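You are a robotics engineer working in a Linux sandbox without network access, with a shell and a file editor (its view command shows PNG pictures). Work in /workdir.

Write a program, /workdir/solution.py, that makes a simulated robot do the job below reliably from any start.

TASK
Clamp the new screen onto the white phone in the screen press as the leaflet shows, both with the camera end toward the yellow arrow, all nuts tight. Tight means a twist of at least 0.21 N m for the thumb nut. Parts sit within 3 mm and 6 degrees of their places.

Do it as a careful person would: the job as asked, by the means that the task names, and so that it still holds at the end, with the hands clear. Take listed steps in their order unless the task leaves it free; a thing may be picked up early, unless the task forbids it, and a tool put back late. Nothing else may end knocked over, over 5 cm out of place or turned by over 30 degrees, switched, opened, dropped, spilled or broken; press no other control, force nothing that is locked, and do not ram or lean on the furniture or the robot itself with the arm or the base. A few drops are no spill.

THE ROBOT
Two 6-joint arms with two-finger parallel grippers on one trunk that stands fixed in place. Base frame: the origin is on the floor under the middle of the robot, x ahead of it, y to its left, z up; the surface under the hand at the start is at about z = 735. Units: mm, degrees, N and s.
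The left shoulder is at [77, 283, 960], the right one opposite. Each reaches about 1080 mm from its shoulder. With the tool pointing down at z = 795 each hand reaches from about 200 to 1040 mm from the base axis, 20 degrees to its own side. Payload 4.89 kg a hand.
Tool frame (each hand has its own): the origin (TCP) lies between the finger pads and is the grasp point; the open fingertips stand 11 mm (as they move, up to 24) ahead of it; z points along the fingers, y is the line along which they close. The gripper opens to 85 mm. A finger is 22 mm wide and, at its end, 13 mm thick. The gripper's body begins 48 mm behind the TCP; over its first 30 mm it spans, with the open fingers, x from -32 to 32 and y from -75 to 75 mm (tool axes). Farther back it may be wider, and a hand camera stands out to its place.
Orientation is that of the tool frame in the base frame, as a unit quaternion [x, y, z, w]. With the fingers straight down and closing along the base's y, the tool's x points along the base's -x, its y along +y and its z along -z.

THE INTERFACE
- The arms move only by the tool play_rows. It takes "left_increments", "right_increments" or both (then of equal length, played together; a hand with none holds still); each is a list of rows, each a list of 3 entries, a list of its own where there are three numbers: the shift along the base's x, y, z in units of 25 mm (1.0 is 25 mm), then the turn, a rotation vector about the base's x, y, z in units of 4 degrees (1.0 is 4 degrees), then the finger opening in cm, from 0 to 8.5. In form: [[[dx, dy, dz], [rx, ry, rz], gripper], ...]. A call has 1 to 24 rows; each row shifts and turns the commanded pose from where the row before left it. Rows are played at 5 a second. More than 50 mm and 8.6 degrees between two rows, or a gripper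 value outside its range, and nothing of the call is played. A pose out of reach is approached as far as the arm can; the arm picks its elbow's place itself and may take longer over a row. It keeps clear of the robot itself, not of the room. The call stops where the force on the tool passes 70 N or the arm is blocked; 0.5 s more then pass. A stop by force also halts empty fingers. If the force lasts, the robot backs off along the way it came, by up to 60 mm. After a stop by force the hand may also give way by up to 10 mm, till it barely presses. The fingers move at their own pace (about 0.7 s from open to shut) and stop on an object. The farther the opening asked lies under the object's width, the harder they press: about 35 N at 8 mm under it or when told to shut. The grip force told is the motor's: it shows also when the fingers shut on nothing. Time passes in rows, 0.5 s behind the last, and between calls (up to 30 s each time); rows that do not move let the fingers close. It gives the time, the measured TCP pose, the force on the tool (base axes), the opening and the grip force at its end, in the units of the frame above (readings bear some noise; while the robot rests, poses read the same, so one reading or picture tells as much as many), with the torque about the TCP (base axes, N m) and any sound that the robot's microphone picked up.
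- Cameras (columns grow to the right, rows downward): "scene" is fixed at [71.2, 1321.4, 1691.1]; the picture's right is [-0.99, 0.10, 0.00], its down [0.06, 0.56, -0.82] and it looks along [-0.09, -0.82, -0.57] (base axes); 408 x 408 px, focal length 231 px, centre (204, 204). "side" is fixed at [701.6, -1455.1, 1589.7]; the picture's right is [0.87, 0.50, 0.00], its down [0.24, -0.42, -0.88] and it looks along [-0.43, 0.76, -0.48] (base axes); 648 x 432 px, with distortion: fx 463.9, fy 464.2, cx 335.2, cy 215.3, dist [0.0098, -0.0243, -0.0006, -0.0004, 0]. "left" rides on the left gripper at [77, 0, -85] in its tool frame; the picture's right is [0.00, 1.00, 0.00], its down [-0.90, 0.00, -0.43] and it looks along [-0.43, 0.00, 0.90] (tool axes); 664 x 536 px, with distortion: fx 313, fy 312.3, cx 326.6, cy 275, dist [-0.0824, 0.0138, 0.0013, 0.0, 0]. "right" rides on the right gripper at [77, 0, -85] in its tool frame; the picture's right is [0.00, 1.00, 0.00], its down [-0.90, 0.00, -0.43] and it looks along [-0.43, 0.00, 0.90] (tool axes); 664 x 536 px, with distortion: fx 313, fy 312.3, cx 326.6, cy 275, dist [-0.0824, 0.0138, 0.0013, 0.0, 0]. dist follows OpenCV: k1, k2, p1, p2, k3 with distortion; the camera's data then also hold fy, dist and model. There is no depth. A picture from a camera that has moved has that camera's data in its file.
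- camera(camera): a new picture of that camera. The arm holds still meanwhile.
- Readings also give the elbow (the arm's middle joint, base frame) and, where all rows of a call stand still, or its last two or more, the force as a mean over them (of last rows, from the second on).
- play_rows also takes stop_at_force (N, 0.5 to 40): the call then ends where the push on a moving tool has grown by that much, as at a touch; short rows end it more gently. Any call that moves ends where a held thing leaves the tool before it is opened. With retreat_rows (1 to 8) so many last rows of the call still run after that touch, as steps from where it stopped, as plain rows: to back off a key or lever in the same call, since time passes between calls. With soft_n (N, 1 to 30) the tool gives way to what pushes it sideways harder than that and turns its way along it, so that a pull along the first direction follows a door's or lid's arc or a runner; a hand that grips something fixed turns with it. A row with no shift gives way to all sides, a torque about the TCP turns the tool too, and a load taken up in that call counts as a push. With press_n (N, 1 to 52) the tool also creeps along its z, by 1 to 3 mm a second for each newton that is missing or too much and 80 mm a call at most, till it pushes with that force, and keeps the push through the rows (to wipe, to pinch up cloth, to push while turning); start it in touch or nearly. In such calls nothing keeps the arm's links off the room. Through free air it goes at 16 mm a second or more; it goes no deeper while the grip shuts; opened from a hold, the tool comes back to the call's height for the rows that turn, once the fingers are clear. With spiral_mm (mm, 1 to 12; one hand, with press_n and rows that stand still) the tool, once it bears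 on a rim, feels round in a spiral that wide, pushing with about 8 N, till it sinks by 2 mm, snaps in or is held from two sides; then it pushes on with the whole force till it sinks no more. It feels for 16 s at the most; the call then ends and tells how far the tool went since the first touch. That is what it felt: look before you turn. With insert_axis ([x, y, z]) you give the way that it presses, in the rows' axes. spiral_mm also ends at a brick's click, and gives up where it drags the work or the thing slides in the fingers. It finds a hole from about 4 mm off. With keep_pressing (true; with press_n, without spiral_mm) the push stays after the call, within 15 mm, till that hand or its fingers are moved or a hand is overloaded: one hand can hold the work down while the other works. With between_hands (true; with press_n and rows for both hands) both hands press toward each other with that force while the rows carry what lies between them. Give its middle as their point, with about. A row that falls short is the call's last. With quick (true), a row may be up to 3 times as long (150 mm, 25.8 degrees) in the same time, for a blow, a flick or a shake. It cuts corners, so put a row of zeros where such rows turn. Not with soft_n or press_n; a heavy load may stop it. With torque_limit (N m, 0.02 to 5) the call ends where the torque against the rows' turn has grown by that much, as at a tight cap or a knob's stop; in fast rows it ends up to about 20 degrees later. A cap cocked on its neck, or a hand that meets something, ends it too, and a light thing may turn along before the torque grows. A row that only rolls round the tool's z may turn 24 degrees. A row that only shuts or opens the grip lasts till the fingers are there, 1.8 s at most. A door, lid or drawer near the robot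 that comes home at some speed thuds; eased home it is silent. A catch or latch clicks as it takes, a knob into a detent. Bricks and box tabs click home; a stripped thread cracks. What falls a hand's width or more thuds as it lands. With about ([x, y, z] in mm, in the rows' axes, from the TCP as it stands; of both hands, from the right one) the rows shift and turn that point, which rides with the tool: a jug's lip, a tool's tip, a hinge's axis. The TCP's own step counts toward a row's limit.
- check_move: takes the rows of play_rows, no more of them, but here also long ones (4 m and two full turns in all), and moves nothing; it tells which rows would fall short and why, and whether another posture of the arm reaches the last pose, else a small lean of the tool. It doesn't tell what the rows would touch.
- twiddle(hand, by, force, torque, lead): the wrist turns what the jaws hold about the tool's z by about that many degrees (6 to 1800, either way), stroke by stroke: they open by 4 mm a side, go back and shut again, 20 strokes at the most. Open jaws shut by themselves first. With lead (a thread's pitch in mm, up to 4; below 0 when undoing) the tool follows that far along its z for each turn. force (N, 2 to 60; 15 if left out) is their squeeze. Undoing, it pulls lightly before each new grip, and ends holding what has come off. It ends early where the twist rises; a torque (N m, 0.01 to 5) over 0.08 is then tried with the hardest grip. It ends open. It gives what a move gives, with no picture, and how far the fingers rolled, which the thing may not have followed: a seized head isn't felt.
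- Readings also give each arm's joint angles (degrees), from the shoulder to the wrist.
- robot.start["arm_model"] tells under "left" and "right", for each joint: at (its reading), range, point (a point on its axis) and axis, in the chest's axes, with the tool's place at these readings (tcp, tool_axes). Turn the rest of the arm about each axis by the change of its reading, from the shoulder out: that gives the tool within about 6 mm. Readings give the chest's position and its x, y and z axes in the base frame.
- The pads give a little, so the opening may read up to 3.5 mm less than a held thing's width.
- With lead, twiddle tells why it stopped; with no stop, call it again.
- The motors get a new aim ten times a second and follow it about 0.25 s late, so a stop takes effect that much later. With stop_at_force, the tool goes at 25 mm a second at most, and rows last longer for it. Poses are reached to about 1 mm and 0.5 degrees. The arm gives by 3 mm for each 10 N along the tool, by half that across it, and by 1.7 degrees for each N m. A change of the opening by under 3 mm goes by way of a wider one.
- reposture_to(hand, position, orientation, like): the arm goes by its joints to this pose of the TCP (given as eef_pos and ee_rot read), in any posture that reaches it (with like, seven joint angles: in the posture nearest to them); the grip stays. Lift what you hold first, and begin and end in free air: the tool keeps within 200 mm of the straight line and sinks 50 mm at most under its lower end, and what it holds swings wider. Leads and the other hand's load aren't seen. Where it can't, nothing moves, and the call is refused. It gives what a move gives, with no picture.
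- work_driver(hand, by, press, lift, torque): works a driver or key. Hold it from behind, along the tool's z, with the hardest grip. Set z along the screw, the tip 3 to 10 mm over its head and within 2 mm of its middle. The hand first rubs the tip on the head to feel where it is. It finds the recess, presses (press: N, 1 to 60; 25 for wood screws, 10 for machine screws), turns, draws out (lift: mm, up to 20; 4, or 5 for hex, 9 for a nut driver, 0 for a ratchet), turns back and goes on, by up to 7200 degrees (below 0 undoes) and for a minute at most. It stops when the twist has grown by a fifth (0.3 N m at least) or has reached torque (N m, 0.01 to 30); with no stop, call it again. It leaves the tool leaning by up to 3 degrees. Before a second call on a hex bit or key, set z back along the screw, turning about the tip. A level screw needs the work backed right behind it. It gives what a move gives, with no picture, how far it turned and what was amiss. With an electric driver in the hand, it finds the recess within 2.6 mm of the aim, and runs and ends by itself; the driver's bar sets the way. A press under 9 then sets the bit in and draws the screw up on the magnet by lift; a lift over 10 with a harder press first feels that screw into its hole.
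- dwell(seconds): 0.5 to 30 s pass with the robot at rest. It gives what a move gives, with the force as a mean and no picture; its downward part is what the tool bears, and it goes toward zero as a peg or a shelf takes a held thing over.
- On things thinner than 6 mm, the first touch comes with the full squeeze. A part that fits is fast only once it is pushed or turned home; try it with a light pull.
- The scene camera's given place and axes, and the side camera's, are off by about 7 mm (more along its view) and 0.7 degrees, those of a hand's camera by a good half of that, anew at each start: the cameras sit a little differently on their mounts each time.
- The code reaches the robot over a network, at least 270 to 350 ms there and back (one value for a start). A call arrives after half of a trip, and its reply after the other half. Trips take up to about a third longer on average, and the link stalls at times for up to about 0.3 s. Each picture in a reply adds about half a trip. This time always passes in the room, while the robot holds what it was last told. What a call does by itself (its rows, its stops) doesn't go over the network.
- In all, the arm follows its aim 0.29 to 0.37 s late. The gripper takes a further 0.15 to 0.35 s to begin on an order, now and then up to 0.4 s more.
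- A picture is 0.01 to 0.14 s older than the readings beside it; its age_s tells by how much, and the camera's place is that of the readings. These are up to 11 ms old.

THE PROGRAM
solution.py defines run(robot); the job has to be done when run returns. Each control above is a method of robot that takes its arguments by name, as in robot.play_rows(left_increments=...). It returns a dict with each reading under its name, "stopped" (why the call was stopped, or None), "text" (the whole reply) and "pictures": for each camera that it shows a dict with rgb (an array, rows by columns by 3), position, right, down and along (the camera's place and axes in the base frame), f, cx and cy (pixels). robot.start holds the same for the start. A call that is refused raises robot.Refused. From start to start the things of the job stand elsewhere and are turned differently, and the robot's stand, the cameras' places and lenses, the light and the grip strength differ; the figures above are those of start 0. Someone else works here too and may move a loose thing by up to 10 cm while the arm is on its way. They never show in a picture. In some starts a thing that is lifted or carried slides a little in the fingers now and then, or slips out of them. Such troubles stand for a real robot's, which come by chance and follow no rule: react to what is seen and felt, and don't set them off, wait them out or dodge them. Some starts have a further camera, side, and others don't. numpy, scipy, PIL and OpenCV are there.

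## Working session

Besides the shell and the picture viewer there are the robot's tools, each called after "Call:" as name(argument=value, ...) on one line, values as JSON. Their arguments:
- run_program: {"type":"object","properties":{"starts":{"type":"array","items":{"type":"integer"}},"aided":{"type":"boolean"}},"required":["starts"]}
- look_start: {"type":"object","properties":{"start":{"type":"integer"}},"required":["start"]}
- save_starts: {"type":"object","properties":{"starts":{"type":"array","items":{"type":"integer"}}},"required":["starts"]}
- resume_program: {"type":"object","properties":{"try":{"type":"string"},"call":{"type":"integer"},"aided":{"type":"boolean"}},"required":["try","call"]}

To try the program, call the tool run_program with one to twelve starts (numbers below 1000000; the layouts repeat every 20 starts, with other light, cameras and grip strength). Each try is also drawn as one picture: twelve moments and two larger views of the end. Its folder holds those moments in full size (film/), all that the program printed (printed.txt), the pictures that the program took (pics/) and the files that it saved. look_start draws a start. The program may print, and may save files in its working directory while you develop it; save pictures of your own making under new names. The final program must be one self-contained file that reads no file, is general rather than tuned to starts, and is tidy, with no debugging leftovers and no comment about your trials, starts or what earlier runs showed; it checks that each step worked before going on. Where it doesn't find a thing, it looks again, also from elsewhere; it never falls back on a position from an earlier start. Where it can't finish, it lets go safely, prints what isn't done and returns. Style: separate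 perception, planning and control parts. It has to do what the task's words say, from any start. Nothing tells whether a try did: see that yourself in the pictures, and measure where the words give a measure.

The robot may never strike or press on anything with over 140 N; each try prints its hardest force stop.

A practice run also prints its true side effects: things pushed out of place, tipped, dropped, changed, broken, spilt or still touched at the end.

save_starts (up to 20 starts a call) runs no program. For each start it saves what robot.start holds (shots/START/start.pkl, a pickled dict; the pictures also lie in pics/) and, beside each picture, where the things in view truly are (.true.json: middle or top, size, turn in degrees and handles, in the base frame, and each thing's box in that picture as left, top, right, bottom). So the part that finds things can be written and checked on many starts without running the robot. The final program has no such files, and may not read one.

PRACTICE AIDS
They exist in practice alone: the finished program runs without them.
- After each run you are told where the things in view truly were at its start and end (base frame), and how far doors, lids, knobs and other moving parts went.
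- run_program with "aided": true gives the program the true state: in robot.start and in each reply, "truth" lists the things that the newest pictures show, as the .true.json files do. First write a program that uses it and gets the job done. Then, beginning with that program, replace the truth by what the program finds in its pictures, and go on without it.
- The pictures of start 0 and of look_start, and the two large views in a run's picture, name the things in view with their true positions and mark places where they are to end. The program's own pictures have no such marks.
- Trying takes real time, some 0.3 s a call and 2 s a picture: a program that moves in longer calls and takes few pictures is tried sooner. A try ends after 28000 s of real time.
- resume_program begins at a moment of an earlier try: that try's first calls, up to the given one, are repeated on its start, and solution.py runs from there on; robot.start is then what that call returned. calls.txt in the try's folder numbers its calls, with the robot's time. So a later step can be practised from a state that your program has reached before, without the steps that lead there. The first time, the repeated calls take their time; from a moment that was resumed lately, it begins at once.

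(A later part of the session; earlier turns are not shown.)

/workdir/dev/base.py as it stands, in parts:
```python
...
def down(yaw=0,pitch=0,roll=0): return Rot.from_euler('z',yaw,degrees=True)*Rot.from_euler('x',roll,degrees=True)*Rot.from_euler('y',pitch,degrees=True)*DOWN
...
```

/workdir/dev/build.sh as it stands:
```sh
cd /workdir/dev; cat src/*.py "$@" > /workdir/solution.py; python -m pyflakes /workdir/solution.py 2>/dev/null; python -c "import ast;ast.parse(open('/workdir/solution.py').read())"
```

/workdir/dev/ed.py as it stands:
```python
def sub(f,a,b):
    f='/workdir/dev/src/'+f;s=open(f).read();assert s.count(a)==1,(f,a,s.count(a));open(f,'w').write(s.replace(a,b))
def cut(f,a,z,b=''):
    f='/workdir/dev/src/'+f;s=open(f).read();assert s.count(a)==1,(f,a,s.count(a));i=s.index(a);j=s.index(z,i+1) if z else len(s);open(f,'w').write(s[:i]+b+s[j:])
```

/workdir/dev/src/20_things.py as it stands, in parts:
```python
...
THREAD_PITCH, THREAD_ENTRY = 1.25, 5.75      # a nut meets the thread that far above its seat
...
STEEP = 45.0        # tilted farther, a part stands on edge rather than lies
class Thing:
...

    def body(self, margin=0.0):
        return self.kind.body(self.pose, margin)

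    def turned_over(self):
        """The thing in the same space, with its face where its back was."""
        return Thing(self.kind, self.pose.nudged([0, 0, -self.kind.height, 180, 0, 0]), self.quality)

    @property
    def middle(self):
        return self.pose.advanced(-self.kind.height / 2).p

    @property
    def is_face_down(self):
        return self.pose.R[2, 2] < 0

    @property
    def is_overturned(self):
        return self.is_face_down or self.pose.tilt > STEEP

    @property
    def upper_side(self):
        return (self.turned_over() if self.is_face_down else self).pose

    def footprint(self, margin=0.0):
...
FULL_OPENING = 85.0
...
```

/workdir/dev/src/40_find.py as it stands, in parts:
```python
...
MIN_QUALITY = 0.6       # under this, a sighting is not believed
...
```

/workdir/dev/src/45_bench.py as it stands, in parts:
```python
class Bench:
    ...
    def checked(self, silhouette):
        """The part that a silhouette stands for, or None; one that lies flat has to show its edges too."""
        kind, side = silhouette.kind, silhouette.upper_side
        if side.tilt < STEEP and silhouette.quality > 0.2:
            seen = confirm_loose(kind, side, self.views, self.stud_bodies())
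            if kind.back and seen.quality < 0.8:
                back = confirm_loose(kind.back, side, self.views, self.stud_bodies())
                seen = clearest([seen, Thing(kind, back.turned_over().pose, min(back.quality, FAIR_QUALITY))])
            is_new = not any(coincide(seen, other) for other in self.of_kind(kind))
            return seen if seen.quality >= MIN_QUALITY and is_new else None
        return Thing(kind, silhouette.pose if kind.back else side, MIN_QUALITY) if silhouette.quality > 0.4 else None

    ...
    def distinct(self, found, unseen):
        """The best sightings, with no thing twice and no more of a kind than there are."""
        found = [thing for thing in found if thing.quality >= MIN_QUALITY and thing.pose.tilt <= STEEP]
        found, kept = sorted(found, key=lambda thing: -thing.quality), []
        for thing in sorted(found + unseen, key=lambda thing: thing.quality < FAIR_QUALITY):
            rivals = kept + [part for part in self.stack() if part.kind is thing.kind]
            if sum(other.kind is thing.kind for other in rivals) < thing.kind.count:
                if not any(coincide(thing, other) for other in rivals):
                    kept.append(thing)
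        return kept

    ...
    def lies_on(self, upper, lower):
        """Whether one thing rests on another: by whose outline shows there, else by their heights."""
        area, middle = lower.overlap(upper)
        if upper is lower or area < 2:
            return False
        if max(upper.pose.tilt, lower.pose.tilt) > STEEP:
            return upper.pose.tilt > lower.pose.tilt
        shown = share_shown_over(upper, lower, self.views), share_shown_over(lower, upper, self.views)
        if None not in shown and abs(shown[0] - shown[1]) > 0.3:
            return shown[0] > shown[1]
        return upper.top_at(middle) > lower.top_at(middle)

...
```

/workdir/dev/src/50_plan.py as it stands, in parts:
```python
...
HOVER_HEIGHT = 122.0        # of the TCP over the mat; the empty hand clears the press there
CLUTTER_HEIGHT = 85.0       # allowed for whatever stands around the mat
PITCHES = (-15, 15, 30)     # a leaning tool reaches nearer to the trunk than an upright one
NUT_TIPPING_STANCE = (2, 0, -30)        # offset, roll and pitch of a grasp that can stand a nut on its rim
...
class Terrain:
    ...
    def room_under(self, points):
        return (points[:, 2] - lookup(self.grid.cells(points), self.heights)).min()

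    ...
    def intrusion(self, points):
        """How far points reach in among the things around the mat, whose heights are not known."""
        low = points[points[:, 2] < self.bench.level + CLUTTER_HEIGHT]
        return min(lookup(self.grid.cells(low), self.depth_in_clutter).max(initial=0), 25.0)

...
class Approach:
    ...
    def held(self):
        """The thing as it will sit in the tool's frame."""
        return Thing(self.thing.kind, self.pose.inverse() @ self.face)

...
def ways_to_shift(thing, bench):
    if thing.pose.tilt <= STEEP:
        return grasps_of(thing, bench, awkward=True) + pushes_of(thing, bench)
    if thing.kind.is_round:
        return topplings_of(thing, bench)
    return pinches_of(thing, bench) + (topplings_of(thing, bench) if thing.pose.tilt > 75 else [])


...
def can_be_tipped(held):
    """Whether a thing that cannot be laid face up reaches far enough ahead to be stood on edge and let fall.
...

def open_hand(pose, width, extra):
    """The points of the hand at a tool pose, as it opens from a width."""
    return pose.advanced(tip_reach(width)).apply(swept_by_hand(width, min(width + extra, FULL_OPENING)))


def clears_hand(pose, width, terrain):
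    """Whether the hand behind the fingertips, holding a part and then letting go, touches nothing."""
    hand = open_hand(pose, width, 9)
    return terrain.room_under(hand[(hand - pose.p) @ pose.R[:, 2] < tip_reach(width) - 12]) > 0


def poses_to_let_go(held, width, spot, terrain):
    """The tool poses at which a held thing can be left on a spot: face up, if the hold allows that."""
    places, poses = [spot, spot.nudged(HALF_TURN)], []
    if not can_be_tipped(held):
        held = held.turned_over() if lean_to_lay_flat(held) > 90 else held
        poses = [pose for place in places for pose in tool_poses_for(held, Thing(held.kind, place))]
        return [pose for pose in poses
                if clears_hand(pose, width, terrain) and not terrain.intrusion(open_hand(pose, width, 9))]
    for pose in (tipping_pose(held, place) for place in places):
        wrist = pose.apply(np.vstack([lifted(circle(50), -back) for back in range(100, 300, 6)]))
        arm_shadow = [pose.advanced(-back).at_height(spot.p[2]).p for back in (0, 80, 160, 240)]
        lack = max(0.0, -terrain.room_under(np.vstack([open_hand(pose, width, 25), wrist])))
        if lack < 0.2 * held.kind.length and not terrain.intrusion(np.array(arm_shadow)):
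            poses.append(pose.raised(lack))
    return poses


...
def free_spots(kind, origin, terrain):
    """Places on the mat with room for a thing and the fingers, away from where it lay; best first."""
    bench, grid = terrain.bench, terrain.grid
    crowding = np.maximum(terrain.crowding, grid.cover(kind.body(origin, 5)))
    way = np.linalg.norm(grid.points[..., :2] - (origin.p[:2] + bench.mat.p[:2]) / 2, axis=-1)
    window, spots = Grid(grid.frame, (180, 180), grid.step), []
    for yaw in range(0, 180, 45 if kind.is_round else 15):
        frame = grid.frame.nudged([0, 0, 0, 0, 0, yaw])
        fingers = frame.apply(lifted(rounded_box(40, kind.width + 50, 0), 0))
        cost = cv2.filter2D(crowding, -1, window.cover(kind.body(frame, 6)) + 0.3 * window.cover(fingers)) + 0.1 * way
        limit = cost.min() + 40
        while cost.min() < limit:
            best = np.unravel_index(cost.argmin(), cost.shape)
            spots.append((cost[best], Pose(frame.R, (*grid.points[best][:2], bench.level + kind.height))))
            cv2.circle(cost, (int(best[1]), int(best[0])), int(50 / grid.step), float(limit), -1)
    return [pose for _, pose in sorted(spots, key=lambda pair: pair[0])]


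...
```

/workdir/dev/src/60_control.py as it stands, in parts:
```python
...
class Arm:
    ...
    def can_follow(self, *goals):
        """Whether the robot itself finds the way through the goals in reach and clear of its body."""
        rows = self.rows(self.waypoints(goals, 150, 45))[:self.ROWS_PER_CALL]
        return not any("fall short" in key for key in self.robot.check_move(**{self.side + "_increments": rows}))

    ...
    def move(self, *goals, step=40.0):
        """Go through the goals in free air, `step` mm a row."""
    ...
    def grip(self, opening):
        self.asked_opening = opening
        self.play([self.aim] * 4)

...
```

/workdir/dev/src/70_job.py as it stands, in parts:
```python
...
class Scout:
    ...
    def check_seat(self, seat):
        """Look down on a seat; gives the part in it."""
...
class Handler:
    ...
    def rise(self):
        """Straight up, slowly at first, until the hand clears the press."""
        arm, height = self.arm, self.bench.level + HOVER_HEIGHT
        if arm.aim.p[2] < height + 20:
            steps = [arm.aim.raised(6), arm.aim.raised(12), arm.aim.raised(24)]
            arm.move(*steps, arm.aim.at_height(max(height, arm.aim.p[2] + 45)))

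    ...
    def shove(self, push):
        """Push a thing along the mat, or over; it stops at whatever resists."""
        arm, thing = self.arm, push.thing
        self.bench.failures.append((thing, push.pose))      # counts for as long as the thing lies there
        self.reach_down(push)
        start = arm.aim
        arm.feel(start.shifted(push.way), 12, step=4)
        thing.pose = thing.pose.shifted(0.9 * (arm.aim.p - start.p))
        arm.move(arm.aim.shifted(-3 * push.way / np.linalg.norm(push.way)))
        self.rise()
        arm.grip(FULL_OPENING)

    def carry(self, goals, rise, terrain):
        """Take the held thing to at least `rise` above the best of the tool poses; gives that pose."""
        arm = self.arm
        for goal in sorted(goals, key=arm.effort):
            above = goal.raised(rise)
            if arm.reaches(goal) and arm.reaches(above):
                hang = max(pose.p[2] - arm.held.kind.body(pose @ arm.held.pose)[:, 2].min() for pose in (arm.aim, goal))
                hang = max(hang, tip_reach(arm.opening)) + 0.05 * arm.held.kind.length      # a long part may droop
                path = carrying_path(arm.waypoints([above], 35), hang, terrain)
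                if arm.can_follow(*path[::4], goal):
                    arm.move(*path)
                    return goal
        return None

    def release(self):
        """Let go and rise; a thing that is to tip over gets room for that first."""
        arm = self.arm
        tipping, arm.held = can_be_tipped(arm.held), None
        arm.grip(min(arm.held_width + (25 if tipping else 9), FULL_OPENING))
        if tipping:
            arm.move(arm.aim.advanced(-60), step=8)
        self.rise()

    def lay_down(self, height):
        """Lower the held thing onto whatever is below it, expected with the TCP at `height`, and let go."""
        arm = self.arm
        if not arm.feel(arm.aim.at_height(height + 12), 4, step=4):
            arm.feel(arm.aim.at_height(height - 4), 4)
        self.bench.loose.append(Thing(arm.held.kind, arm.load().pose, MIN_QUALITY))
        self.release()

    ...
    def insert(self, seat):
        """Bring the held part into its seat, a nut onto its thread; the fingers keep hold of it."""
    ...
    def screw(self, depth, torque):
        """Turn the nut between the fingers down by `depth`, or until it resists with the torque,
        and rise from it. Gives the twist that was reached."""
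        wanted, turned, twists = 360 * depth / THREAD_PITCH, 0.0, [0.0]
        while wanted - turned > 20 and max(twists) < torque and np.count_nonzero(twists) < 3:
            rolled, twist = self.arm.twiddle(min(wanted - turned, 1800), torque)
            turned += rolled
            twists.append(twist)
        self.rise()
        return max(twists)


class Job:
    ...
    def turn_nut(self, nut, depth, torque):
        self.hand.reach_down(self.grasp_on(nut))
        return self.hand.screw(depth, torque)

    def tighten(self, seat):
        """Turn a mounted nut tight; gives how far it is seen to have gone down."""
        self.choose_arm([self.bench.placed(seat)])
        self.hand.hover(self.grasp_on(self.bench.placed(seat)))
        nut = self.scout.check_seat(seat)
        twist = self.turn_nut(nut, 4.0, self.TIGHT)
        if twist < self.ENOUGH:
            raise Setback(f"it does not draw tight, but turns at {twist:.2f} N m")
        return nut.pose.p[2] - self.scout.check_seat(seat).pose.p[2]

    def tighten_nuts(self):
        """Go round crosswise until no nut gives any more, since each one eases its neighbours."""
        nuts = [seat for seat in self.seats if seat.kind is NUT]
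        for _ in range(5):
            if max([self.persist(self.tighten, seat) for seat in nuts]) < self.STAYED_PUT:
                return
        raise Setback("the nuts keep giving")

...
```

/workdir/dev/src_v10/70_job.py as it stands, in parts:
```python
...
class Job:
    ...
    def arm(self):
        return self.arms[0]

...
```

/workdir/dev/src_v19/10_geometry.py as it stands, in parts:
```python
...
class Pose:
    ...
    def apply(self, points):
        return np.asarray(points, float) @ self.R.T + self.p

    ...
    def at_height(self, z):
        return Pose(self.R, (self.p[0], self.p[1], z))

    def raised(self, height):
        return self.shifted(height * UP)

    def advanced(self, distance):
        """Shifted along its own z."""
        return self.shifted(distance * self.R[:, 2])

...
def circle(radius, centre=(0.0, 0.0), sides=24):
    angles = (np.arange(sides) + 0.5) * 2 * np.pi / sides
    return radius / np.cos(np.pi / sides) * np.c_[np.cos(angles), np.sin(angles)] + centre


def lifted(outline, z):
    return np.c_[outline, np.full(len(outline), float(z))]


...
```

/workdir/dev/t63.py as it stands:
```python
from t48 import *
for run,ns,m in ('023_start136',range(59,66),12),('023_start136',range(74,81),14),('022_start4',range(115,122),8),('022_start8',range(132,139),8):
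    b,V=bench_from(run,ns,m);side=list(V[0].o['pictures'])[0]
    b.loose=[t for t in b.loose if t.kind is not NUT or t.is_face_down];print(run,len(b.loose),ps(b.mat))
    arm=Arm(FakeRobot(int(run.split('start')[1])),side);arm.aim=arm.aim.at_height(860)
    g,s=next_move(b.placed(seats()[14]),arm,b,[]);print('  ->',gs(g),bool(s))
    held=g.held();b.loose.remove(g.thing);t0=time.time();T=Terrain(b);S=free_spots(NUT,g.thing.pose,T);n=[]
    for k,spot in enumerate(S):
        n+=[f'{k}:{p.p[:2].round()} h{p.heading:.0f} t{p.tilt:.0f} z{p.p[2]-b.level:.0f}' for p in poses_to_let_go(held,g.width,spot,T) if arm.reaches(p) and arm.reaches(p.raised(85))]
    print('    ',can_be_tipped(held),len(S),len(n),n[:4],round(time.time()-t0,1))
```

```bash
cd /workdir/dev; cp -r src src_v20; grep -n "STEEP" src/*.py; cat > /tmp/e.py <<'E'
import sys;sys.path.insert(0,'/workdir/dev')
from ed import *
# 1 tipping pose
cut('50_plan.py','''        wrist = pose.apply(np.vstack([lifted(circle(50)''','''            poses.append(pose.raised(lack))''','''        lack = max(0.0, -terrain.room_under(np.vstack([open_hand(pose, width, 25), around_wrist(pose, 50)])))
        arm_shadow = [pose.advanced(-back).at_height(spot.p[2]).p for back in (0, 80, 160, 240)]
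        has_room = arm_shadow[-1][0] > TRUNK_ROOM and not terrain.intrusion(np.r_[arm_shadow, around_wrist(pose, 70)])
        if has_room and lack < 0.2 * held.kind.length:
''')
sub('50_plan.py','''def clears_hand(''','''def around_wrist(pose, radius):
    """Points on a tube around the wrist at a tool pose."""
    return pose.apply(np.vstack([lifted(circle(radius), -back) for back in range(100, 310, 6)]))


def clears_hand(''')
sub('50_plan.py','''PITCHES = (-15''','''TRUNK_ROOM = 400.0          # how far ahead a low wrist has to stay
PITCHES = (-15''')
sub('50_plan.py','for yaw in range(0, 180, 45 if kind.is_round else 15):','for yaw in range(0, 180, 15):')
sub('50_plan.py','''def open_hand(''','''def retreat_from(pose, held):
    """Where the hand goes before it rises from a thing that it has let go; one that tips over needs room."""
    return pose.advanced(-60 if can_be_tipped(held) else 0)


def open_hand(''')
sub('70_job.py','''                if arm.can_follow(*path[::4], goal):
''','''                retreat = retreat_from(goal, arm.held)
                if arm.can_follow(*path[::4], goal, retreat, retreat.at_height(self.bench.level + HOVER_HEIGHT)):
''')
cut('70_job.py','''        tipping, arm.held = can_be_tipped(arm.held), None''','''        self.rise()''','''        held, arm.held = arm.held, None
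        arm.grip(min(arm.held_width + (25 if can_be_tipped(held) else 9), FULL_OPENING))
        if can_be_tipped(held):
            arm.move(retreat_from(arm.aim, held), step=8)
''')
# 2 false touches
sub('60_control.py','''        for _ in range(5):
            before''','''        for _ in range(10):
            before''')
sub('70_job.py','arm.aim.at_height(height + 12), 4, step=4)','arm.aim.at_height(height + 12), 9, step=4)')
# 3 tighten
sub('70_job.py','''and rise from it. Gives the twist that was reached."""''','''and rise from it. Gives the twist that was reached and how far the nut can have gone down."""''')
sub('70_job.py','''        return max(twists)
''','''        return max(twists), THREAD_PITCH * turned / 360
''')
sub('70_job.py','''gives how far it is seen to have gone down."""''','''gives how far it has gone down, as both the fingers and the camera tell."""''')
sub('70_job.py','''        twist = self.turn_nut(nut, 4.0, self.TIGHT)''','''        twist, lead = self.turn_nut(nut, 4.0, self.TIGHT)''')
sub('70_job.py','''        return nut.pose.p[2] - self.scout.check_seat(seat).pose.p[2]''','''        return min(lead, nut.pose.p[2] - self.scout.check_seat(seat).pose.p[2])''')
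# 4 steep nuts
sub('20_things.py','''    @property
    def is_overturned(self):
        return self.is_face_down or self.pose.tilt > STEEP
''','''    @property
    def is_on_edge(self):
        """Whether it stands rather than lies; a nut can also rest aslant on its collar and its rim."""
        return self.pose.tilt > (35.0 if self.kind.is_round else STEEP)

    @property
    def is_overturned(self):
        return self.is_face_down or self.is_on_edge
''')
sub('45_bench.py','if side.tilt < STEEP and silhouette.quality > 0.2:','if not silhouette.is_on_edge and silhouette.quality > 0.2:')
sub('45_bench.py','thing.quality >= MIN_QUALITY and thing.pose.tilt <= STEEP]','thing.quality >= MIN_QUALITY and not thing.is_on_edge]')
sub('45_bench.py','if max(upper.pose.tilt, lower.pose.tilt) > STEEP:','if upper.is_on_edge or lower.is_on_edge:')
sub('50_plan.py','    if thing.pose.tilt <= STEEP:','    if not thing.is_on_edge:')
E
python /tmp/e.py; bash build.sh dbg.py; grep -n "STEEP" src/*.py; cat show.py | head -40; time python t63.py; time python t48.py
```

```text
src/20_things.py:160:STEEP = 45.0        # tilted farther, a part stands on edge rather than lies
src/20_things.py:186:        return self.is_face_down or self.pose.tilt > STEEP
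src/45_bench.py:129:        if side.tilt < STEEP and silhouette.quality > 0.2:
src/45_bench.py:183:        found = [thing for thing in found if thing.quality >= MIN_QUALITY and thing.pose.tilt <= STEEP]
src/45_bench.py:218:        if max(upper.pose.tilt, lower.pose.tilt) > STEEP:
src/50_plan.py:260:    if thing.pose.tilt <= STEEP:
src/50_plan.py:291:    return STEEP < lean < 120 or 120 <= lean < 155 and ahead > needed * np.sin(np.radians(lean))
src/50_plan.py:299:    tipping = turn(np.cross(UP, ahead) * min(lean_to_lay_flat(held) - STEEP, 80))
src/20_things.py:160:STEEP = 45.0        # tilted farther, a part stands on edge rather than lies
src/20_things.py:187:        return self.pose.tilt > (35.0 if self.kind.is_round else STEEP)
src/50_plan.py:292:    return STEEP < lean < 120 or 120 <= lean < 155 and ahead > needed * np.sin(np.radians(lean))
src/50_plan.py:300:    tipping = turn(np.cross(UP, ahead) * min(lean_to_lay_flat(held) - STEEP, 80))
from devlib import *
KINDS={k.name:k for k in PARTS}
def lv(run,n):
    m={};v=loadv(f'/workdir/runs/{run}/v{n:03d}.pkl',m);v.mount.values=v.o['mount'];v.press=Pose(*v.o['press']) if v.o.get('press') else None
    h=v.o.get('held');v.held=Thing(KINDS[h[0]],v.tool@Pose(h[1],h[2])) if h else None
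    return v
if __name__=='__main__':
    ims=[]
    for a in sys.argv[1:]:
        r,ns=a.split(':');r=glob.glob(f'/workdir/runs/{r.replace("_","_start")}')[0].split('/')[-1]
        for n in ns.split(','):
            im=draw(lv(r,int(n)),mask=False);cv2.putText(im,f'{r} {n}',(5,525),0,.7,(0,255,255),2);ims.append(im)
    im=grid(ims,min(3,len(ims)));k=min(1,1400/im.shape[1]);cv2.imwrite('/tmp/a.png',cv2.resize(im,None,fx=k,fy=k,interpolation=cv2.INTER_AREA))
023_start136 1 (451.9,-50.1,737.0) yaw -0.0 tilt 0.0
  -> Push thumb nut h84 [38.81 -3.85 -0.  ] tilt15 g0.0 d7.2 c13.5 False
     False 478 7372 ['0:[ 436. -149.] h-144 t16 z32', '0:[ 448. -132.] h-108 t16 z32', '0:[ 448. -111.] h-72 t16 z32', '0:[435. -94.] h-36 t16 z32'] 124.0
023_start136 1 (452.0,-50.2,737.0) yaw -0.0 tilt 0.0
  -> Grasp thumb nut h176 [ 3.67 -0.   20.45] tilt30 g6.0 d12.2 c6.0 False
     True 492 44 ['12:[513. -87.] h60 t70 z19', '53:[548. -89.] h90 t70 z19', '62:[550. -98.] h75 t70 z19', '68:[558. -96.] h105 t70 z19'] 8.4
022_start4 4 (452.1,-50.3,737.3) yaw 0.0 tilt 0.0
  -> Grasp thumb nut h171 [ 3.67 -0.   20.45] tilt30 g6.0 d12.2 c6.0 False
     True 473 57 ['7:[521. -97.] h-60 t70 z19', '13:[524. -95.] h60 t70 z19', '36:[567. -83.] h75 t70 z20', '39:[566. -89.] h90 t70 z19'] 7.7
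022_start8 4 (401.9,-0.2,737.2) yaw -0.0 tilt 0.0
  -> Grasp thumb nut h40 [ 6.8   1.18 18.64] tilt30 g6.0 d12.2 c6.0 False
     True 402 22 ['59:[ 462. -133.] h69 t70 z19', '71:[491. -30.] h99 t70 z20', '92:[ 491. -119.] h99 t70 z20', '95:[507. -47.] h84 t70 z19'] 5.6
017_start5 ['buffer', 'thumb nut'] [('(31.1,25.1,40.1) yaw -163.9 tilt 57.4', 0.6, np.False_)]
  -> Pinch red bed h16 [-30.     0.    39.44] tilt38 g10.0 d14.0 c10.5 False 16.1s
     lean 90 True [[], ['45/50/1'], [], [], [], ['45/50/1'], [], [], [], [], [], ['45/50/1'], ['45/50/1'], ['45/50/1'], ['45/50/1'], [], ['45/50/1'], ['45/50/1'], ['45/51/1'], ['45/50/1'], ['45/50/1'], ['45/50/1'], [], ['45/50/1', '45/50/1'], [], ['45/50/1']]
017_start7 ['pressure plate'] [('(46.5,61.8,25.0) yaw 140.0 tilt 66.8', 0.6, np.False_)]
  -> Pinch yellow pad h-40 [30.    0.   39.44] tilt25 g10.0 d14.0 c9.2 False 0.2s
     lean 90 True [['45/50/1'], ['45/50/1'], ['45/50/1'], ['45/50/1'], ['45/50/1'], ['45/50/1'], ['45/50/1'], ['45/50/1', '45/50/1'], [], ['45/50/1'], ['45/54/1', '45/50/1'], ['45/50/1'], ['45/50/1'], ['45/50/1'], [], ['45/50/0', '45/50/1'], [], ['45/50/1', '45/50/1'], ['45/50/1'], ['45/50/1', '45/50/1'], ['45/50/1'], ['45/50/1'], ['45/50/1'], ['45/50/1'], ['45/50/1'], ['45/50/1', '45/50/1'], [], ['45/50/1'], ['45/50/1'], ['45/50/1'], ['45/50/1'], ['45/50/1', '45/50/1'], ['45/50/1', '45/50/1'], [], ['45/50/1'], ['45/50/0'], ['45/50/1'], ['45/50/1'], ['45/50/0'], ['45/50/1'], ['45/50/1'], ['45/50/1'], ['45/50/1', '45/50/1'], ['45/50/1'], ['45/50/1'], ['45/50/1'], [], ['45/50/1', '45/50/0'], ['45/50/1', '45/50/1'], ['45/50/1', '45/50/1'], ['45/50/1', '45/50/1'], ['45/50/1'], ['45/50/1', '45/50/0'], ['45/50/1', '45/50/1'], ['45/50/1', '45/50/1'], ['45/50/1'], ['45/50/1'], ['45/50/1'], ['45/50/1'], [], [], ['45/50/1',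 '45/50/1'], ['45/50/1'], ['45/50/1'], ['45/50/1'], ['45/50/1'], ['45/50/1'], [], ['45/50/1', '45/50/1'], ['45/50/1'], ['45/50/1']]
017_start11 ['cross bar', 'buffer'] [('(61.2,64.5,15.0) yaw 74.9 tilt 85.4', 0.6, np.False_)]
  -> Push cross bar h90 [-28.     0.21  -0.  ] tilt0 g0.0 d7.0 c3.8 False 0.5s
017_start9 [] [('(-10.2,235.8,-6.0) yaw 175.1 tilt 0.2', np.float64(0.96), np.False_), ('(18.8,49.3,23.0) yaw 107.8 tilt 33.2', np.float64(0.97), np.False_)]
  -> Grasp cross bar h-72 [-20.    -0.    20.81] tilt33 g6.0 d7.5 c2.6 True 0.5s
018_start129 [] [('(0.2,-5.4,19.1) yaw -0.0 tilt 12.4', np.float64(0.96), np.False_)]
  -> Grasp screen h-0 [-0.    0.   12.68] tilt0 g6.0 d1.6 c5.9 True 1.0s
016_start126 ['cross bar'] [('(83.3,-8.7,19.4) yaw -4.2 tilt 31.8', np.float64(0.97), np.False_)]
  -> Grasp phone h-1 [24.   -0.   17.01] tilt32 g6.0 d5.4 c3.3 False 4.7s
     lean 0 False [['0/20/1', '0/20/1'], ['0/20/1', '0/20/1'], ['0/20/1', '0/20/1'], ['0/20/1', '0/20/0'], ['0/20/1'], ['0/20/1', '0/20/1'], ['0/20/1', '0/20/1'], ['0/20/1'], ['0/20/1'], ['0/20/1', '0/20/1'], ['0/20/1', '0/20/1'], ['0/20/1', '0/20/1'], ['0/20/1', '0/20/1'], ['0/20/1', '0/20/1'], ['0/20/1', '0/20/1'], ['0/20/1', '0/20/1']]
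016_start114 [] [('(0.8,9.5,23.5) yaw -179.7 tilt 11.8', np.float64(0.98), np.False_)]
  -> Grasp yellow pad h3 [-0.   -0.   11.71] tilt0 g6.0 d4.3 c4.9 True 0.9s
phone
  -> Grasp phone h-180 [20.96  0.   33.29] tilt23 g6.0 d5.5 c8.5 False 15.4s
     lean 150 True [['70/93/0'], ['70/93/0'], ['70/93/0'], ['70/93/1'], ['70/93/1'], ['70/93/1'], [], ['70/93/0'], ['70/93/1'], ['70/93/0'], ['70/93/0'], ['70/93/0'], ['70/93/1'], ['70/93/1']]
screen
  -> Grasp yellow pad h12 [ 0.    0.   17.46] tilt0 g6.0 d4.5 c1.0 False 18.9s
     lean 0 False [['0/20/1', '0/20/1', '0/20/1', '0/20/1'], ['0/20/1', '0/20/1', '0/20/1', '0/20/1'], ['0/20/1', '0/20/1', '0/20/1', '0/20/1'], ['0/20/1', '0/20/1', '0/20/1', '0/20/1'], ['0/20/1', '0/20/1', '0/20/1', '0/20/1'], ['0/20/1', '0/20/1', '0/20/1', '0/20/1'], ['0/20/1', '0/20/1', '0/20/1', '0/20/1'], ['0/20/0', '0/20/1', '0/20/1', '0/20/0'], ['0/20/1', '0/20/1', '0/20/1', '0/20/1'], ['0/20/1', '0/20/1', '0/20/1', '0/20/1'], ['0/20/1', '0/20/1', '0/20/1', '0/20/1'], [], [], ['0/20/1', '0/20/1', '0/20/1', '0/20/1']]
pressure plate
  -> Grasp pressure plate h97 [21.96 -0.   31.56] tilt28 g6.0 d9.5 c8.3 False 13.8s
     lean 150 True [['70/93/0'], ['70/93/0'], ['70/93/0'], ['70/93/1'], ['70/93/1'], ['70/93/1'], [], ['70/93/0'], ['70/93/1'], ['70/93/0'], ['70/93/0'], ['70/93/1'], ['70/93/1']]
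real	3m4.603s
user	2m55.754s
sys	0m1.037s

real	2m58.541s
user	3m5.240s
sys	0m3.107s
```

```bash
cd /workdir/dev; bash build.sh dbg.py exp6.py
```

```text
(no output)
```

Call:
run_program(starts=[2,7], aided=true)

```text
start 2: the program ran to its end; ended at 5691 s after 2655 calls; force stops 0; side effects: none; picture: runs/026_start2/film.png
truly, at the start (base frame, mm): screen press base middle [316.0, -23.0, 774.0], turned -88.0 degrees; red rubber bed middle [458.0, 182.0, 747.0], turned 89.0 degrees; white phone body middle [583.0, 167.0, 740.0], turned -2.0 degrees; new screen middle [506.0, 12.0, 745.0], turned -93.0 degrees; yellow rubber pad middle [469.0, -71.0, 747.0], turned 158.0 degrees; pressure plate middle [466.0, -205.0, 748.0], turned -88.0 degrees; cross bar middle [415.0, 225.0, 741.0], turned 177.0 degrees; cross bar middle [294.0, 194.0, 741.0], turned 81.0 degrees; rubber buffer middle [294.0, 122.0, 743.0], turned -117.0 degrees; rubber buffer middle [274.0, 77.0, 743.0], turned -141.0 degrees; rubber buffer middle [340.0, -201.0, 743.0], turned -159.0 degrees; rubber buffer middle [359.0, 129.0, 743.0], turned -150.0 degrees; thumb nut middle [283.0, -150.0, 744.0], turned -135.0 degrees; thumb nut middle [558.0, -72.0, 744.0], turned -131.0 degrees; thumb nut middle [225.0, -143.0, 744.0], turned -32.0 degrees; thumb nut middle [285.0, -204.0, 744.0], turned -138.0 degrees
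truly, at the end (base frame, mm): screen press base middle [316.0, -23.0, 774.0], turned -88.0 degrees; red rubber bed middle [316.0, -23.0, 753.0], turned 92.0 degrees; white phone body middle [317.0, -23.0, 759.0], turned -88.0 degrees; new screen middle [316.0, -23.0, 763.0], turned -88.0 degrees; yellow rubber pad middle [317.0, -23.0, 766.0], turned -88.0 degrees; pressure plate middle [316.0, -24.0, 774.0], turned -88.0 degrees; cross bar middle [280.0, -25.0, 783.0], turned -178.0 degrees; cross bar middle [352.0, -23.0, 783.0], turned 2.0 degrees; rubber buffer middle [279.0, 21.0, 793.0], turned -130.0 degrees; rubber buffer middle [351.0, 24.0, 793.0], turned -155.0 degrees; rubber buffer middle [354.0, -68.0, 793.0], turned -158.0 degrees; rubber buffer middle [281.0, -71.0, 793.0], turned -164.0 degrees; thumb nut middle [498.0, -152.0, 744.0], turned 97.0 degrees; thumb nut middle [351.0, 24.0, 807.0], turned 30.0 degrees; thumb nut middle [282.0, -70.0, 807.0], turned 100.0 degrees; thumb nut middle [354.0, -68.0, 807.0], turned -58.0 degrees
Setback with the screen: the yellow pad slipped out of the fingers
Setback with the pressure plate: the fingers did not get down beside the pressure plate
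Setback with the thumb nut: it is not to be found within reach
Setback with the thumb nut: it is not to be found within reach
Setback with the thumb nut: it is not to be found within reach
Setback with the thumb nut: it is not to be found within reach
Setback with the thumb nut: it is not to be found within reach
Setback with the thumb nut: it is not to be found within reach
Setback with the thumb nut: it is not to be found within reach
Setback with the thumb nut: it is not to be found within reach
Stopped: no success with the thumb nut in 8 attempts. Not done: fit the thumb nut, tighten the nuts.

start 7: the program ran to its end; ended at 2108 s after 737 calls; force stops 0; side effects: none; picture: runs/026_start7/film.png
truly, at the start (base frame, mm): screen press base middle [377.0, 0.0, 774.0], turned -90.0 degrees; red rubber bed middle [555.0, 180.0, 747.0], turned -90.0 degrees; white phone body middle [555.0, 90.0, 747.0], turned -90.0 degrees; new screen middle [555.0, 0.0, 745.0], turned -90.0 degrees; yellow rubber pad middle [542.0, -50.0, 748.0], turned 143.0 degrees; pressure plate middle [530.0, -170.0, 749.0], turned -82.0 degrees; cross bar middle [383.0, 216.0, 741.0], turned -84.0 degrees; cross bar middle [343.0, 133.0, 741.0], turned -119.0 degrees; rubber buffer middle [395.0, -191.0, 743.0], turned 5.0 degrees; rubber buffer middle [432.0, 154.0, 743.0], turned 140.0 degrees; rubber buffer middle [488.0, 242.0, 743.0], turned -69.0 degrees; thumb nut middle [298.0, -221.0, 744.0], turned 166.0 degrees; thumb nut middle [416.0, -141.0, 744.0], turned -137.0 degrees; thumb nut middle [344.0, -151.0, 744.0], turned 8.0 degrees; thumb nut middle [634.0, -91.0, 744.0], turned -100.0 degrees; leaflet middle [789.0, -22.0, 868.0], turned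 -85.0 degrees
truly, at the end (base frame, mm): screen press base middle [377.0, 0.0, 774.0], turned -90.0 degrees; red rubber bed middle [377.0, 0.0, 753.0], turned -90.0 degrees; white phone body middle [377.0, 0.0, 757.0], turned -90.0 degrees; new screen middle [377.0, 0.0, 761.0], turned -90.0 degrees; yellow rubber pad middle [377.0, 0.0, 765.0], turned -89.0 degrees; pressure plate middle [376.0, 0.0, 772.0], turned -90.0 degrees; cross bar middle [342.0, 1.0, 781.0], turned -180.0 degrees; cross bar middle [413.0, 0.0, 781.0], turned -180.0 degrees; rubber buffer middle [341.0, 45.0, 791.0], turned 99.0 degrees; rubber buffer middle [342.0, -46.0, 791.0], turned 5.0 degrees; rubber buffer middle [413.0, 46.0, 791.0], turned 125.0 degrees; rubber buffer middle [413.0, -47.0, 791.0], turned -53.0 degrees; thumb nut middle [413.0, -46.0, 804.0], turned 33.0 degrees; thumb nut middle [341.0, -46.0, 804.0], turned 69.0 degrees; thumb nut middle [413.0, 46.0, 804.0], turned 171.0 degrees; thumb nut middle [341.0, 46.0, 804.0], turned 49.0 degrees
truly, parts that move: brown mailer left inner wall turns from 90 (shut) to 0 (open) degrees: -0 at the start, -0 to -0 on the way, -0 at the end; brown mailer right front ear turns from 90 (shut) to 0 (open) degrees: -0 at the start, -0 to -0 on the way, -0 at the end
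Setback with the yellow pad: the yellow pad slipped out of the fingers
The screen is clamped onto the phone and all four nuts are tight.
```

```bash
cd /workdir/runs/026_start2; grep -n "PRETEND\|TRUTH\|SETBACK\|^==\|hardest" log.txt | cut -c1-220 | head -90
```

```text
2:== fit_part red bed #2 t=0.0
6:   TRUTH nuts [] | down []
16:== fit_part phone #47 t=95.5
34:== fit_part screen #93 t=182.6
40:!! SETBACK #105 pic18 q[0.89, 1.0, 1.0, 0.95] the yellow pad slipped out of the fingers
44:   TRUTH nuts [] | down []
55:== fit_part yellow pad #152 t=293.0
66:== fit_part pressure plate #179 t=336.1
72:!! SETBACK #194 pic35 q[0.89, 0.91, 0.96, 1.0] the fingers did not get down beside the pressure plate
76:   TRUTH nuts [] | down []
92:== fit_part cross bar #254 t=488.3
101:== fit_part cross bar #272 t=524.1
110:== fit_part buffer #294 t=564.2
120:== fit_part buffer #315 t=602.3
130:== fit_part buffer #340 t=644.7
139:== fit_part buffer #360 t=679.4
150:   TRUTH nuts [] | down []
156:!! SETBACK #414 pic73 q[1.0, 1.0, 1.0, 0.99] the thumb nut slipped out of the fingers
159:   TRUTH nuts [((336.0, -201.0, 744.0), 180)] | down [([336.0, -201.0, 744.0], 0, True)]
167:PRETEND (322.6,-125.7,753.8) y-15.7 t80.4 pic 81 ([327.0, -129.0, 750.0], 90, [732.0, 768.0])
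174:   TRUTH nuts [((336.0, -201.0, 744.0), 180), ((346.0, -134.0, 744.0), 180)] | down [([346.0, -134.0, 744.0], 1, True), ([336.0, -201.0, 744.0], 0, True)]
175:AFTER PRETEND ([346.0, -134.0, 744.0], 180, [737.0, 751.0])
178:   TRUTH nuts [((336.0, -201.0, 744.0), 180), ((346.0, -134.0, 744.0), 180)] | down [([346.0, -134.0, 744.0], 1, True), ([336.0, -201.0, 744.0], 1, True)]
186:PRETEND (358.2,-194.7,756.8) y44.5 t80.0 pic 96 ([357.0, -197.0, 749.0], 55, [731.0, 767.0])
190:   TRUTH nuts [((336.0, -201.0, 744.0), 180), ((346.0, -134.0, 744.0), 180), ((357.0, -197.0, 749.0), 55)] | down [([346.0, -134.0, 744.0], 1, True), ([336.0, -201.0, 744.0], 1, True), ([359.0, -198.0, 749.0], 50, Fa
191:AFTER PRETEND ([357.0, -197.0, 749.0], 55, [731.0, 767.0])
192:== fit_nut thumb nut #556 t=1068.1
204:== fit_nut thumb nut #577 t=1216.3
213:   TRUTH nuts [((336.0, -201.0, 744.0), 180), ((346.0, -134.0, 744.0), 180), ((376.0, -207.0, 748.0), 47)] | down [([346.0, -134.0, 744.0], 0, True), ([336.0, -201.0, 744.0], 0, True)]
226:   TRUTH nuts [((346.0, -134.0, 744.0), 180), ((376.0, -207.0, 748.0), 47), ((484.0, 54.0, 750.0), 90)] | down [([346.0, -134.0, 744.0], 1, True), ([484.0, 54.0, 751.0], 89, True), ([376.0, -207.0, 748.0], 46, False)
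235:   TRUTH nuts [((346.0, -134.0, 744.0), 180), ((484.0, 54.0, 750.0), 90)] | down [([346.0, -134.0, 744.0], 1, True), ([484.0, 54.0, 751.0], 89, True)]
247:== fit_nut thumb nut #707 t=1620.3
255:   TRUTH nuts [((346.0, -134.0, 744.0), 180)] | down [([346.0, -134.0, 744.0], 1, True)]
268:== fit_nut thumb nut #766 t=1831.5
276:   TRUTH nuts [] | down [([352.0, -169.0, 744.0], 0, True)]
284:   TRUTH nuts [] | down [([365.0, -202.0, 744.0], 1, True)]
292:   TRUTH nuts [] | down [([394.0, -202.0, 744.0], 1, True)]
301:   TRUTH nuts [] | down [([419.0, -186.0, 744.0], 0, True)]
309:   TRUTH nuts [] | down [([402.0, -211.0, 744.0], 1, True)]
318:   TRUTH nuts [] | down [([432.0, -209.0, 744.0], 1, True)]
319:!! SETBACK #987 pic192 q[0.26, 0.54, 0.25, 0.2] it is not to be found within reach
323:   TRUTH nuts [] | down [([432.0, -209.0, 744.0], 1, True)]
331:   TRUTH nuts [((433.0, -175.0, 744.0), 180)] | down [([433.0, -175.0, 744.0], 0, True)]
339:   TRUTH nuts [] | down [([443.0, -209.0, 744.0], 0, True)]
347:   TRUTH nuts [] | down [([413.0, -202.0, 744.0], 0, True)]
355:   TRUTH nuts [((384.0, -209.0, 744.0), 180)] | down [([384.0, -209.0, 744.0], 1, True)]
363:   TRUTH nuts [((413.0, -200.0, 744.0), 180)] | down [([413.0, -200.0, 744.0], 0, True)]
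371:   TRUTH nuts [((383.0, -210.0, 744.0), 180)] | down [([383.0, -210.0, 744.0], 1, True)]
372:!! SETBACK #1227 pic247 q[0.2, 0.49, 0.24, 0.18] it is not to be found within reach
376:   TRUTH nuts [((383.0, -210.0, 744.0), 180)] | down [([383.0, -210.0, 744.0], 1, True)]
385:   TRUTH nuts [((410.0, -196.0, 744.0), 180)] | down [([410.0, -196.0, 744.0], 1, True)]
393:   TRUTH nuts [((380.0, -200.0, 744.0), 180)] | down [([380.0, -200.0, 744.0], 1, True)]
401:   TRUTH nuts [((411.0, -198.0, 744.0), 180)] | down [([411.0, -199.0, 744.0], 1, True)]
409:   TRUTH nuts [] | down [([408.0, -164.0, 744.0], 0, True)]
417:   TRUTH nuts [] | down [([424.0, -194.0, 744.0], 0, True)]
425:   TRUTH nuts [((401.0, -198.0, 744.0), 180)] | down [([401.0, -198.0, 744.0], 1, True)]
426:!! SETBACK #1463 pic302 q[0.38, 0.46, 0.59, 0.4] it is not to be found within reach
430:   TRUTH nuts [((401.0, -198.0, 744.0), 180)] | down [([400.0, -198.0, 744.0], 1, True)]
438:   TRUTH nuts [((431.0, -193.0, 744.0), 180)] | down [([431.0, -193.0, 744.0], 1, True)]
447:   TRUTH nuts [] | down [([425.0, -158.0, 744.0], 1, True)]
456:   TRUTH nuts [] | down [([450.0, -141.0, 744.0], 1, True)]
464:   TRUTH nuts [] | down [([503.0, -124.0, 744.0], 1, True)]
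472:   TRUTH nuts [((502.0, -158.0, 744.0), 180)] | down [([502.0, -158.0, 744.0], 0, True)]
480:   TRUTH nuts [((524.0, -144.0, 744.0), 180)] | down [([524.0, -145.0, 744.0], 1, True)]
481:!! SETBACK #1697 pic357 q[0.4, 0.38, 0.36, 0.2] it is not to be found within reach
485:   TRUTH nuts [((524.0, -144.0, 744.0), 180)] | down [([524.0, -145.0, 744.0], 0, True)]
493:   TRUTH nuts [] | down [([506.0, -115.0, 744.0], 0, True)]
501:   TRUTH nuts [((511.0, -149.0, 744.0), 180)] | down [([511.0, -150.0, 744.0], 1, True)]
509:   TRUTH nuts [] | down [([504.0, -206.0, 744.0], 1, True)]
517:   TRUTH nuts [] | down [([511.0, -146.0, 744.0], 1, True)]
526:   TRUTH nuts [((534.0, -137.0, 744.0), 180)] | down [([534.0, -137.0, 744.0], 0, True)]
534:   TRUTH nuts [((502.0, -141.0, 744.0), 180)] | down [([502.0, -142.0, 744.0], 1, True)]
535:!! SETBACK #1935 pic412 q[0.29, 0.18, 0.5, 0.17] it is not to be found within reach
539:   TRUTH nuts [((502.0, -141.0, 744.0), 180)] | down [([502.0, -142.0, 744.0], 0, True)]
547:   TRUTH nuts [((506.0, -178.0, 744.0), 180)] | down [([505.0, -178.0, 744.0], 0, True)]
555:   TRUTH nuts [] | down [([502.0, -214.0, 744.0], 1, True)]
565:   TRUTH nuts [((517.0, -156.0, 744.0), 180)] | down [([517.0, -156.0, 744.0], 1, True)]
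574:   TRUTH nuts [((490.0, -134.0, 744.0), 180)] | down [([489.0, -134.0, 744.0], 0, True)]
582:   TRUTH nuts [((520.0, -136.0, 744.0), 180)] | down [([520.0, -137.0, 744.0], 0, True)]
591:   TRUTH nuts [((552.0, -136.0, 744.0), 180)] | down [([552.0, -136.0, 744.0], 0, True)]
592:!! SETBACK #2175 pic468 q[0.15, 0.37, 0.19, 0.34] it is not to be found within reach
596:   TRUTH nuts [((552.0, -136.0, 744.0), 180)] | down [([552.0, -136.0, 744.0], 0, True)]
604:   TRUTH nuts [((517.0, -132.0, 744.0), 180)] | down [([517.0, -133.0, 744.0], 0, True)]
612:   TRUTH nuts [((545.0, -125.0, 744.0), 180)] | down [([545.0, -126.0, 744.0], 0, True)]
620:   TRUTH nuts [] | down [([517.0, -140.0, 744.0], 0, True)]
628:   TRUTH nuts [((547.0, -138.0, 744.0), 180)] | down [([547.0, -138.0, 744.0], 1, True)]
636:   TRUTH nuts [((516.0, -142.0, 744.0), 180)] | down [([516.0, -142.0, 744.0], 1, True)]
645:   TRUTH nuts [((545.0, -138.0, 744.0), 180)] | down [([545.0, -138.0, 744.0], 1, True)]
646:!! SETBACK #2414 pic523 q[0.4, 0.42, 0.36, 0.31] it is not to be found within reach
650:   TRUTH nuts [((545.0, -138.0, 744.0), 180)] | down [([545.0, -138.0, 744.0], 1, True)]
```

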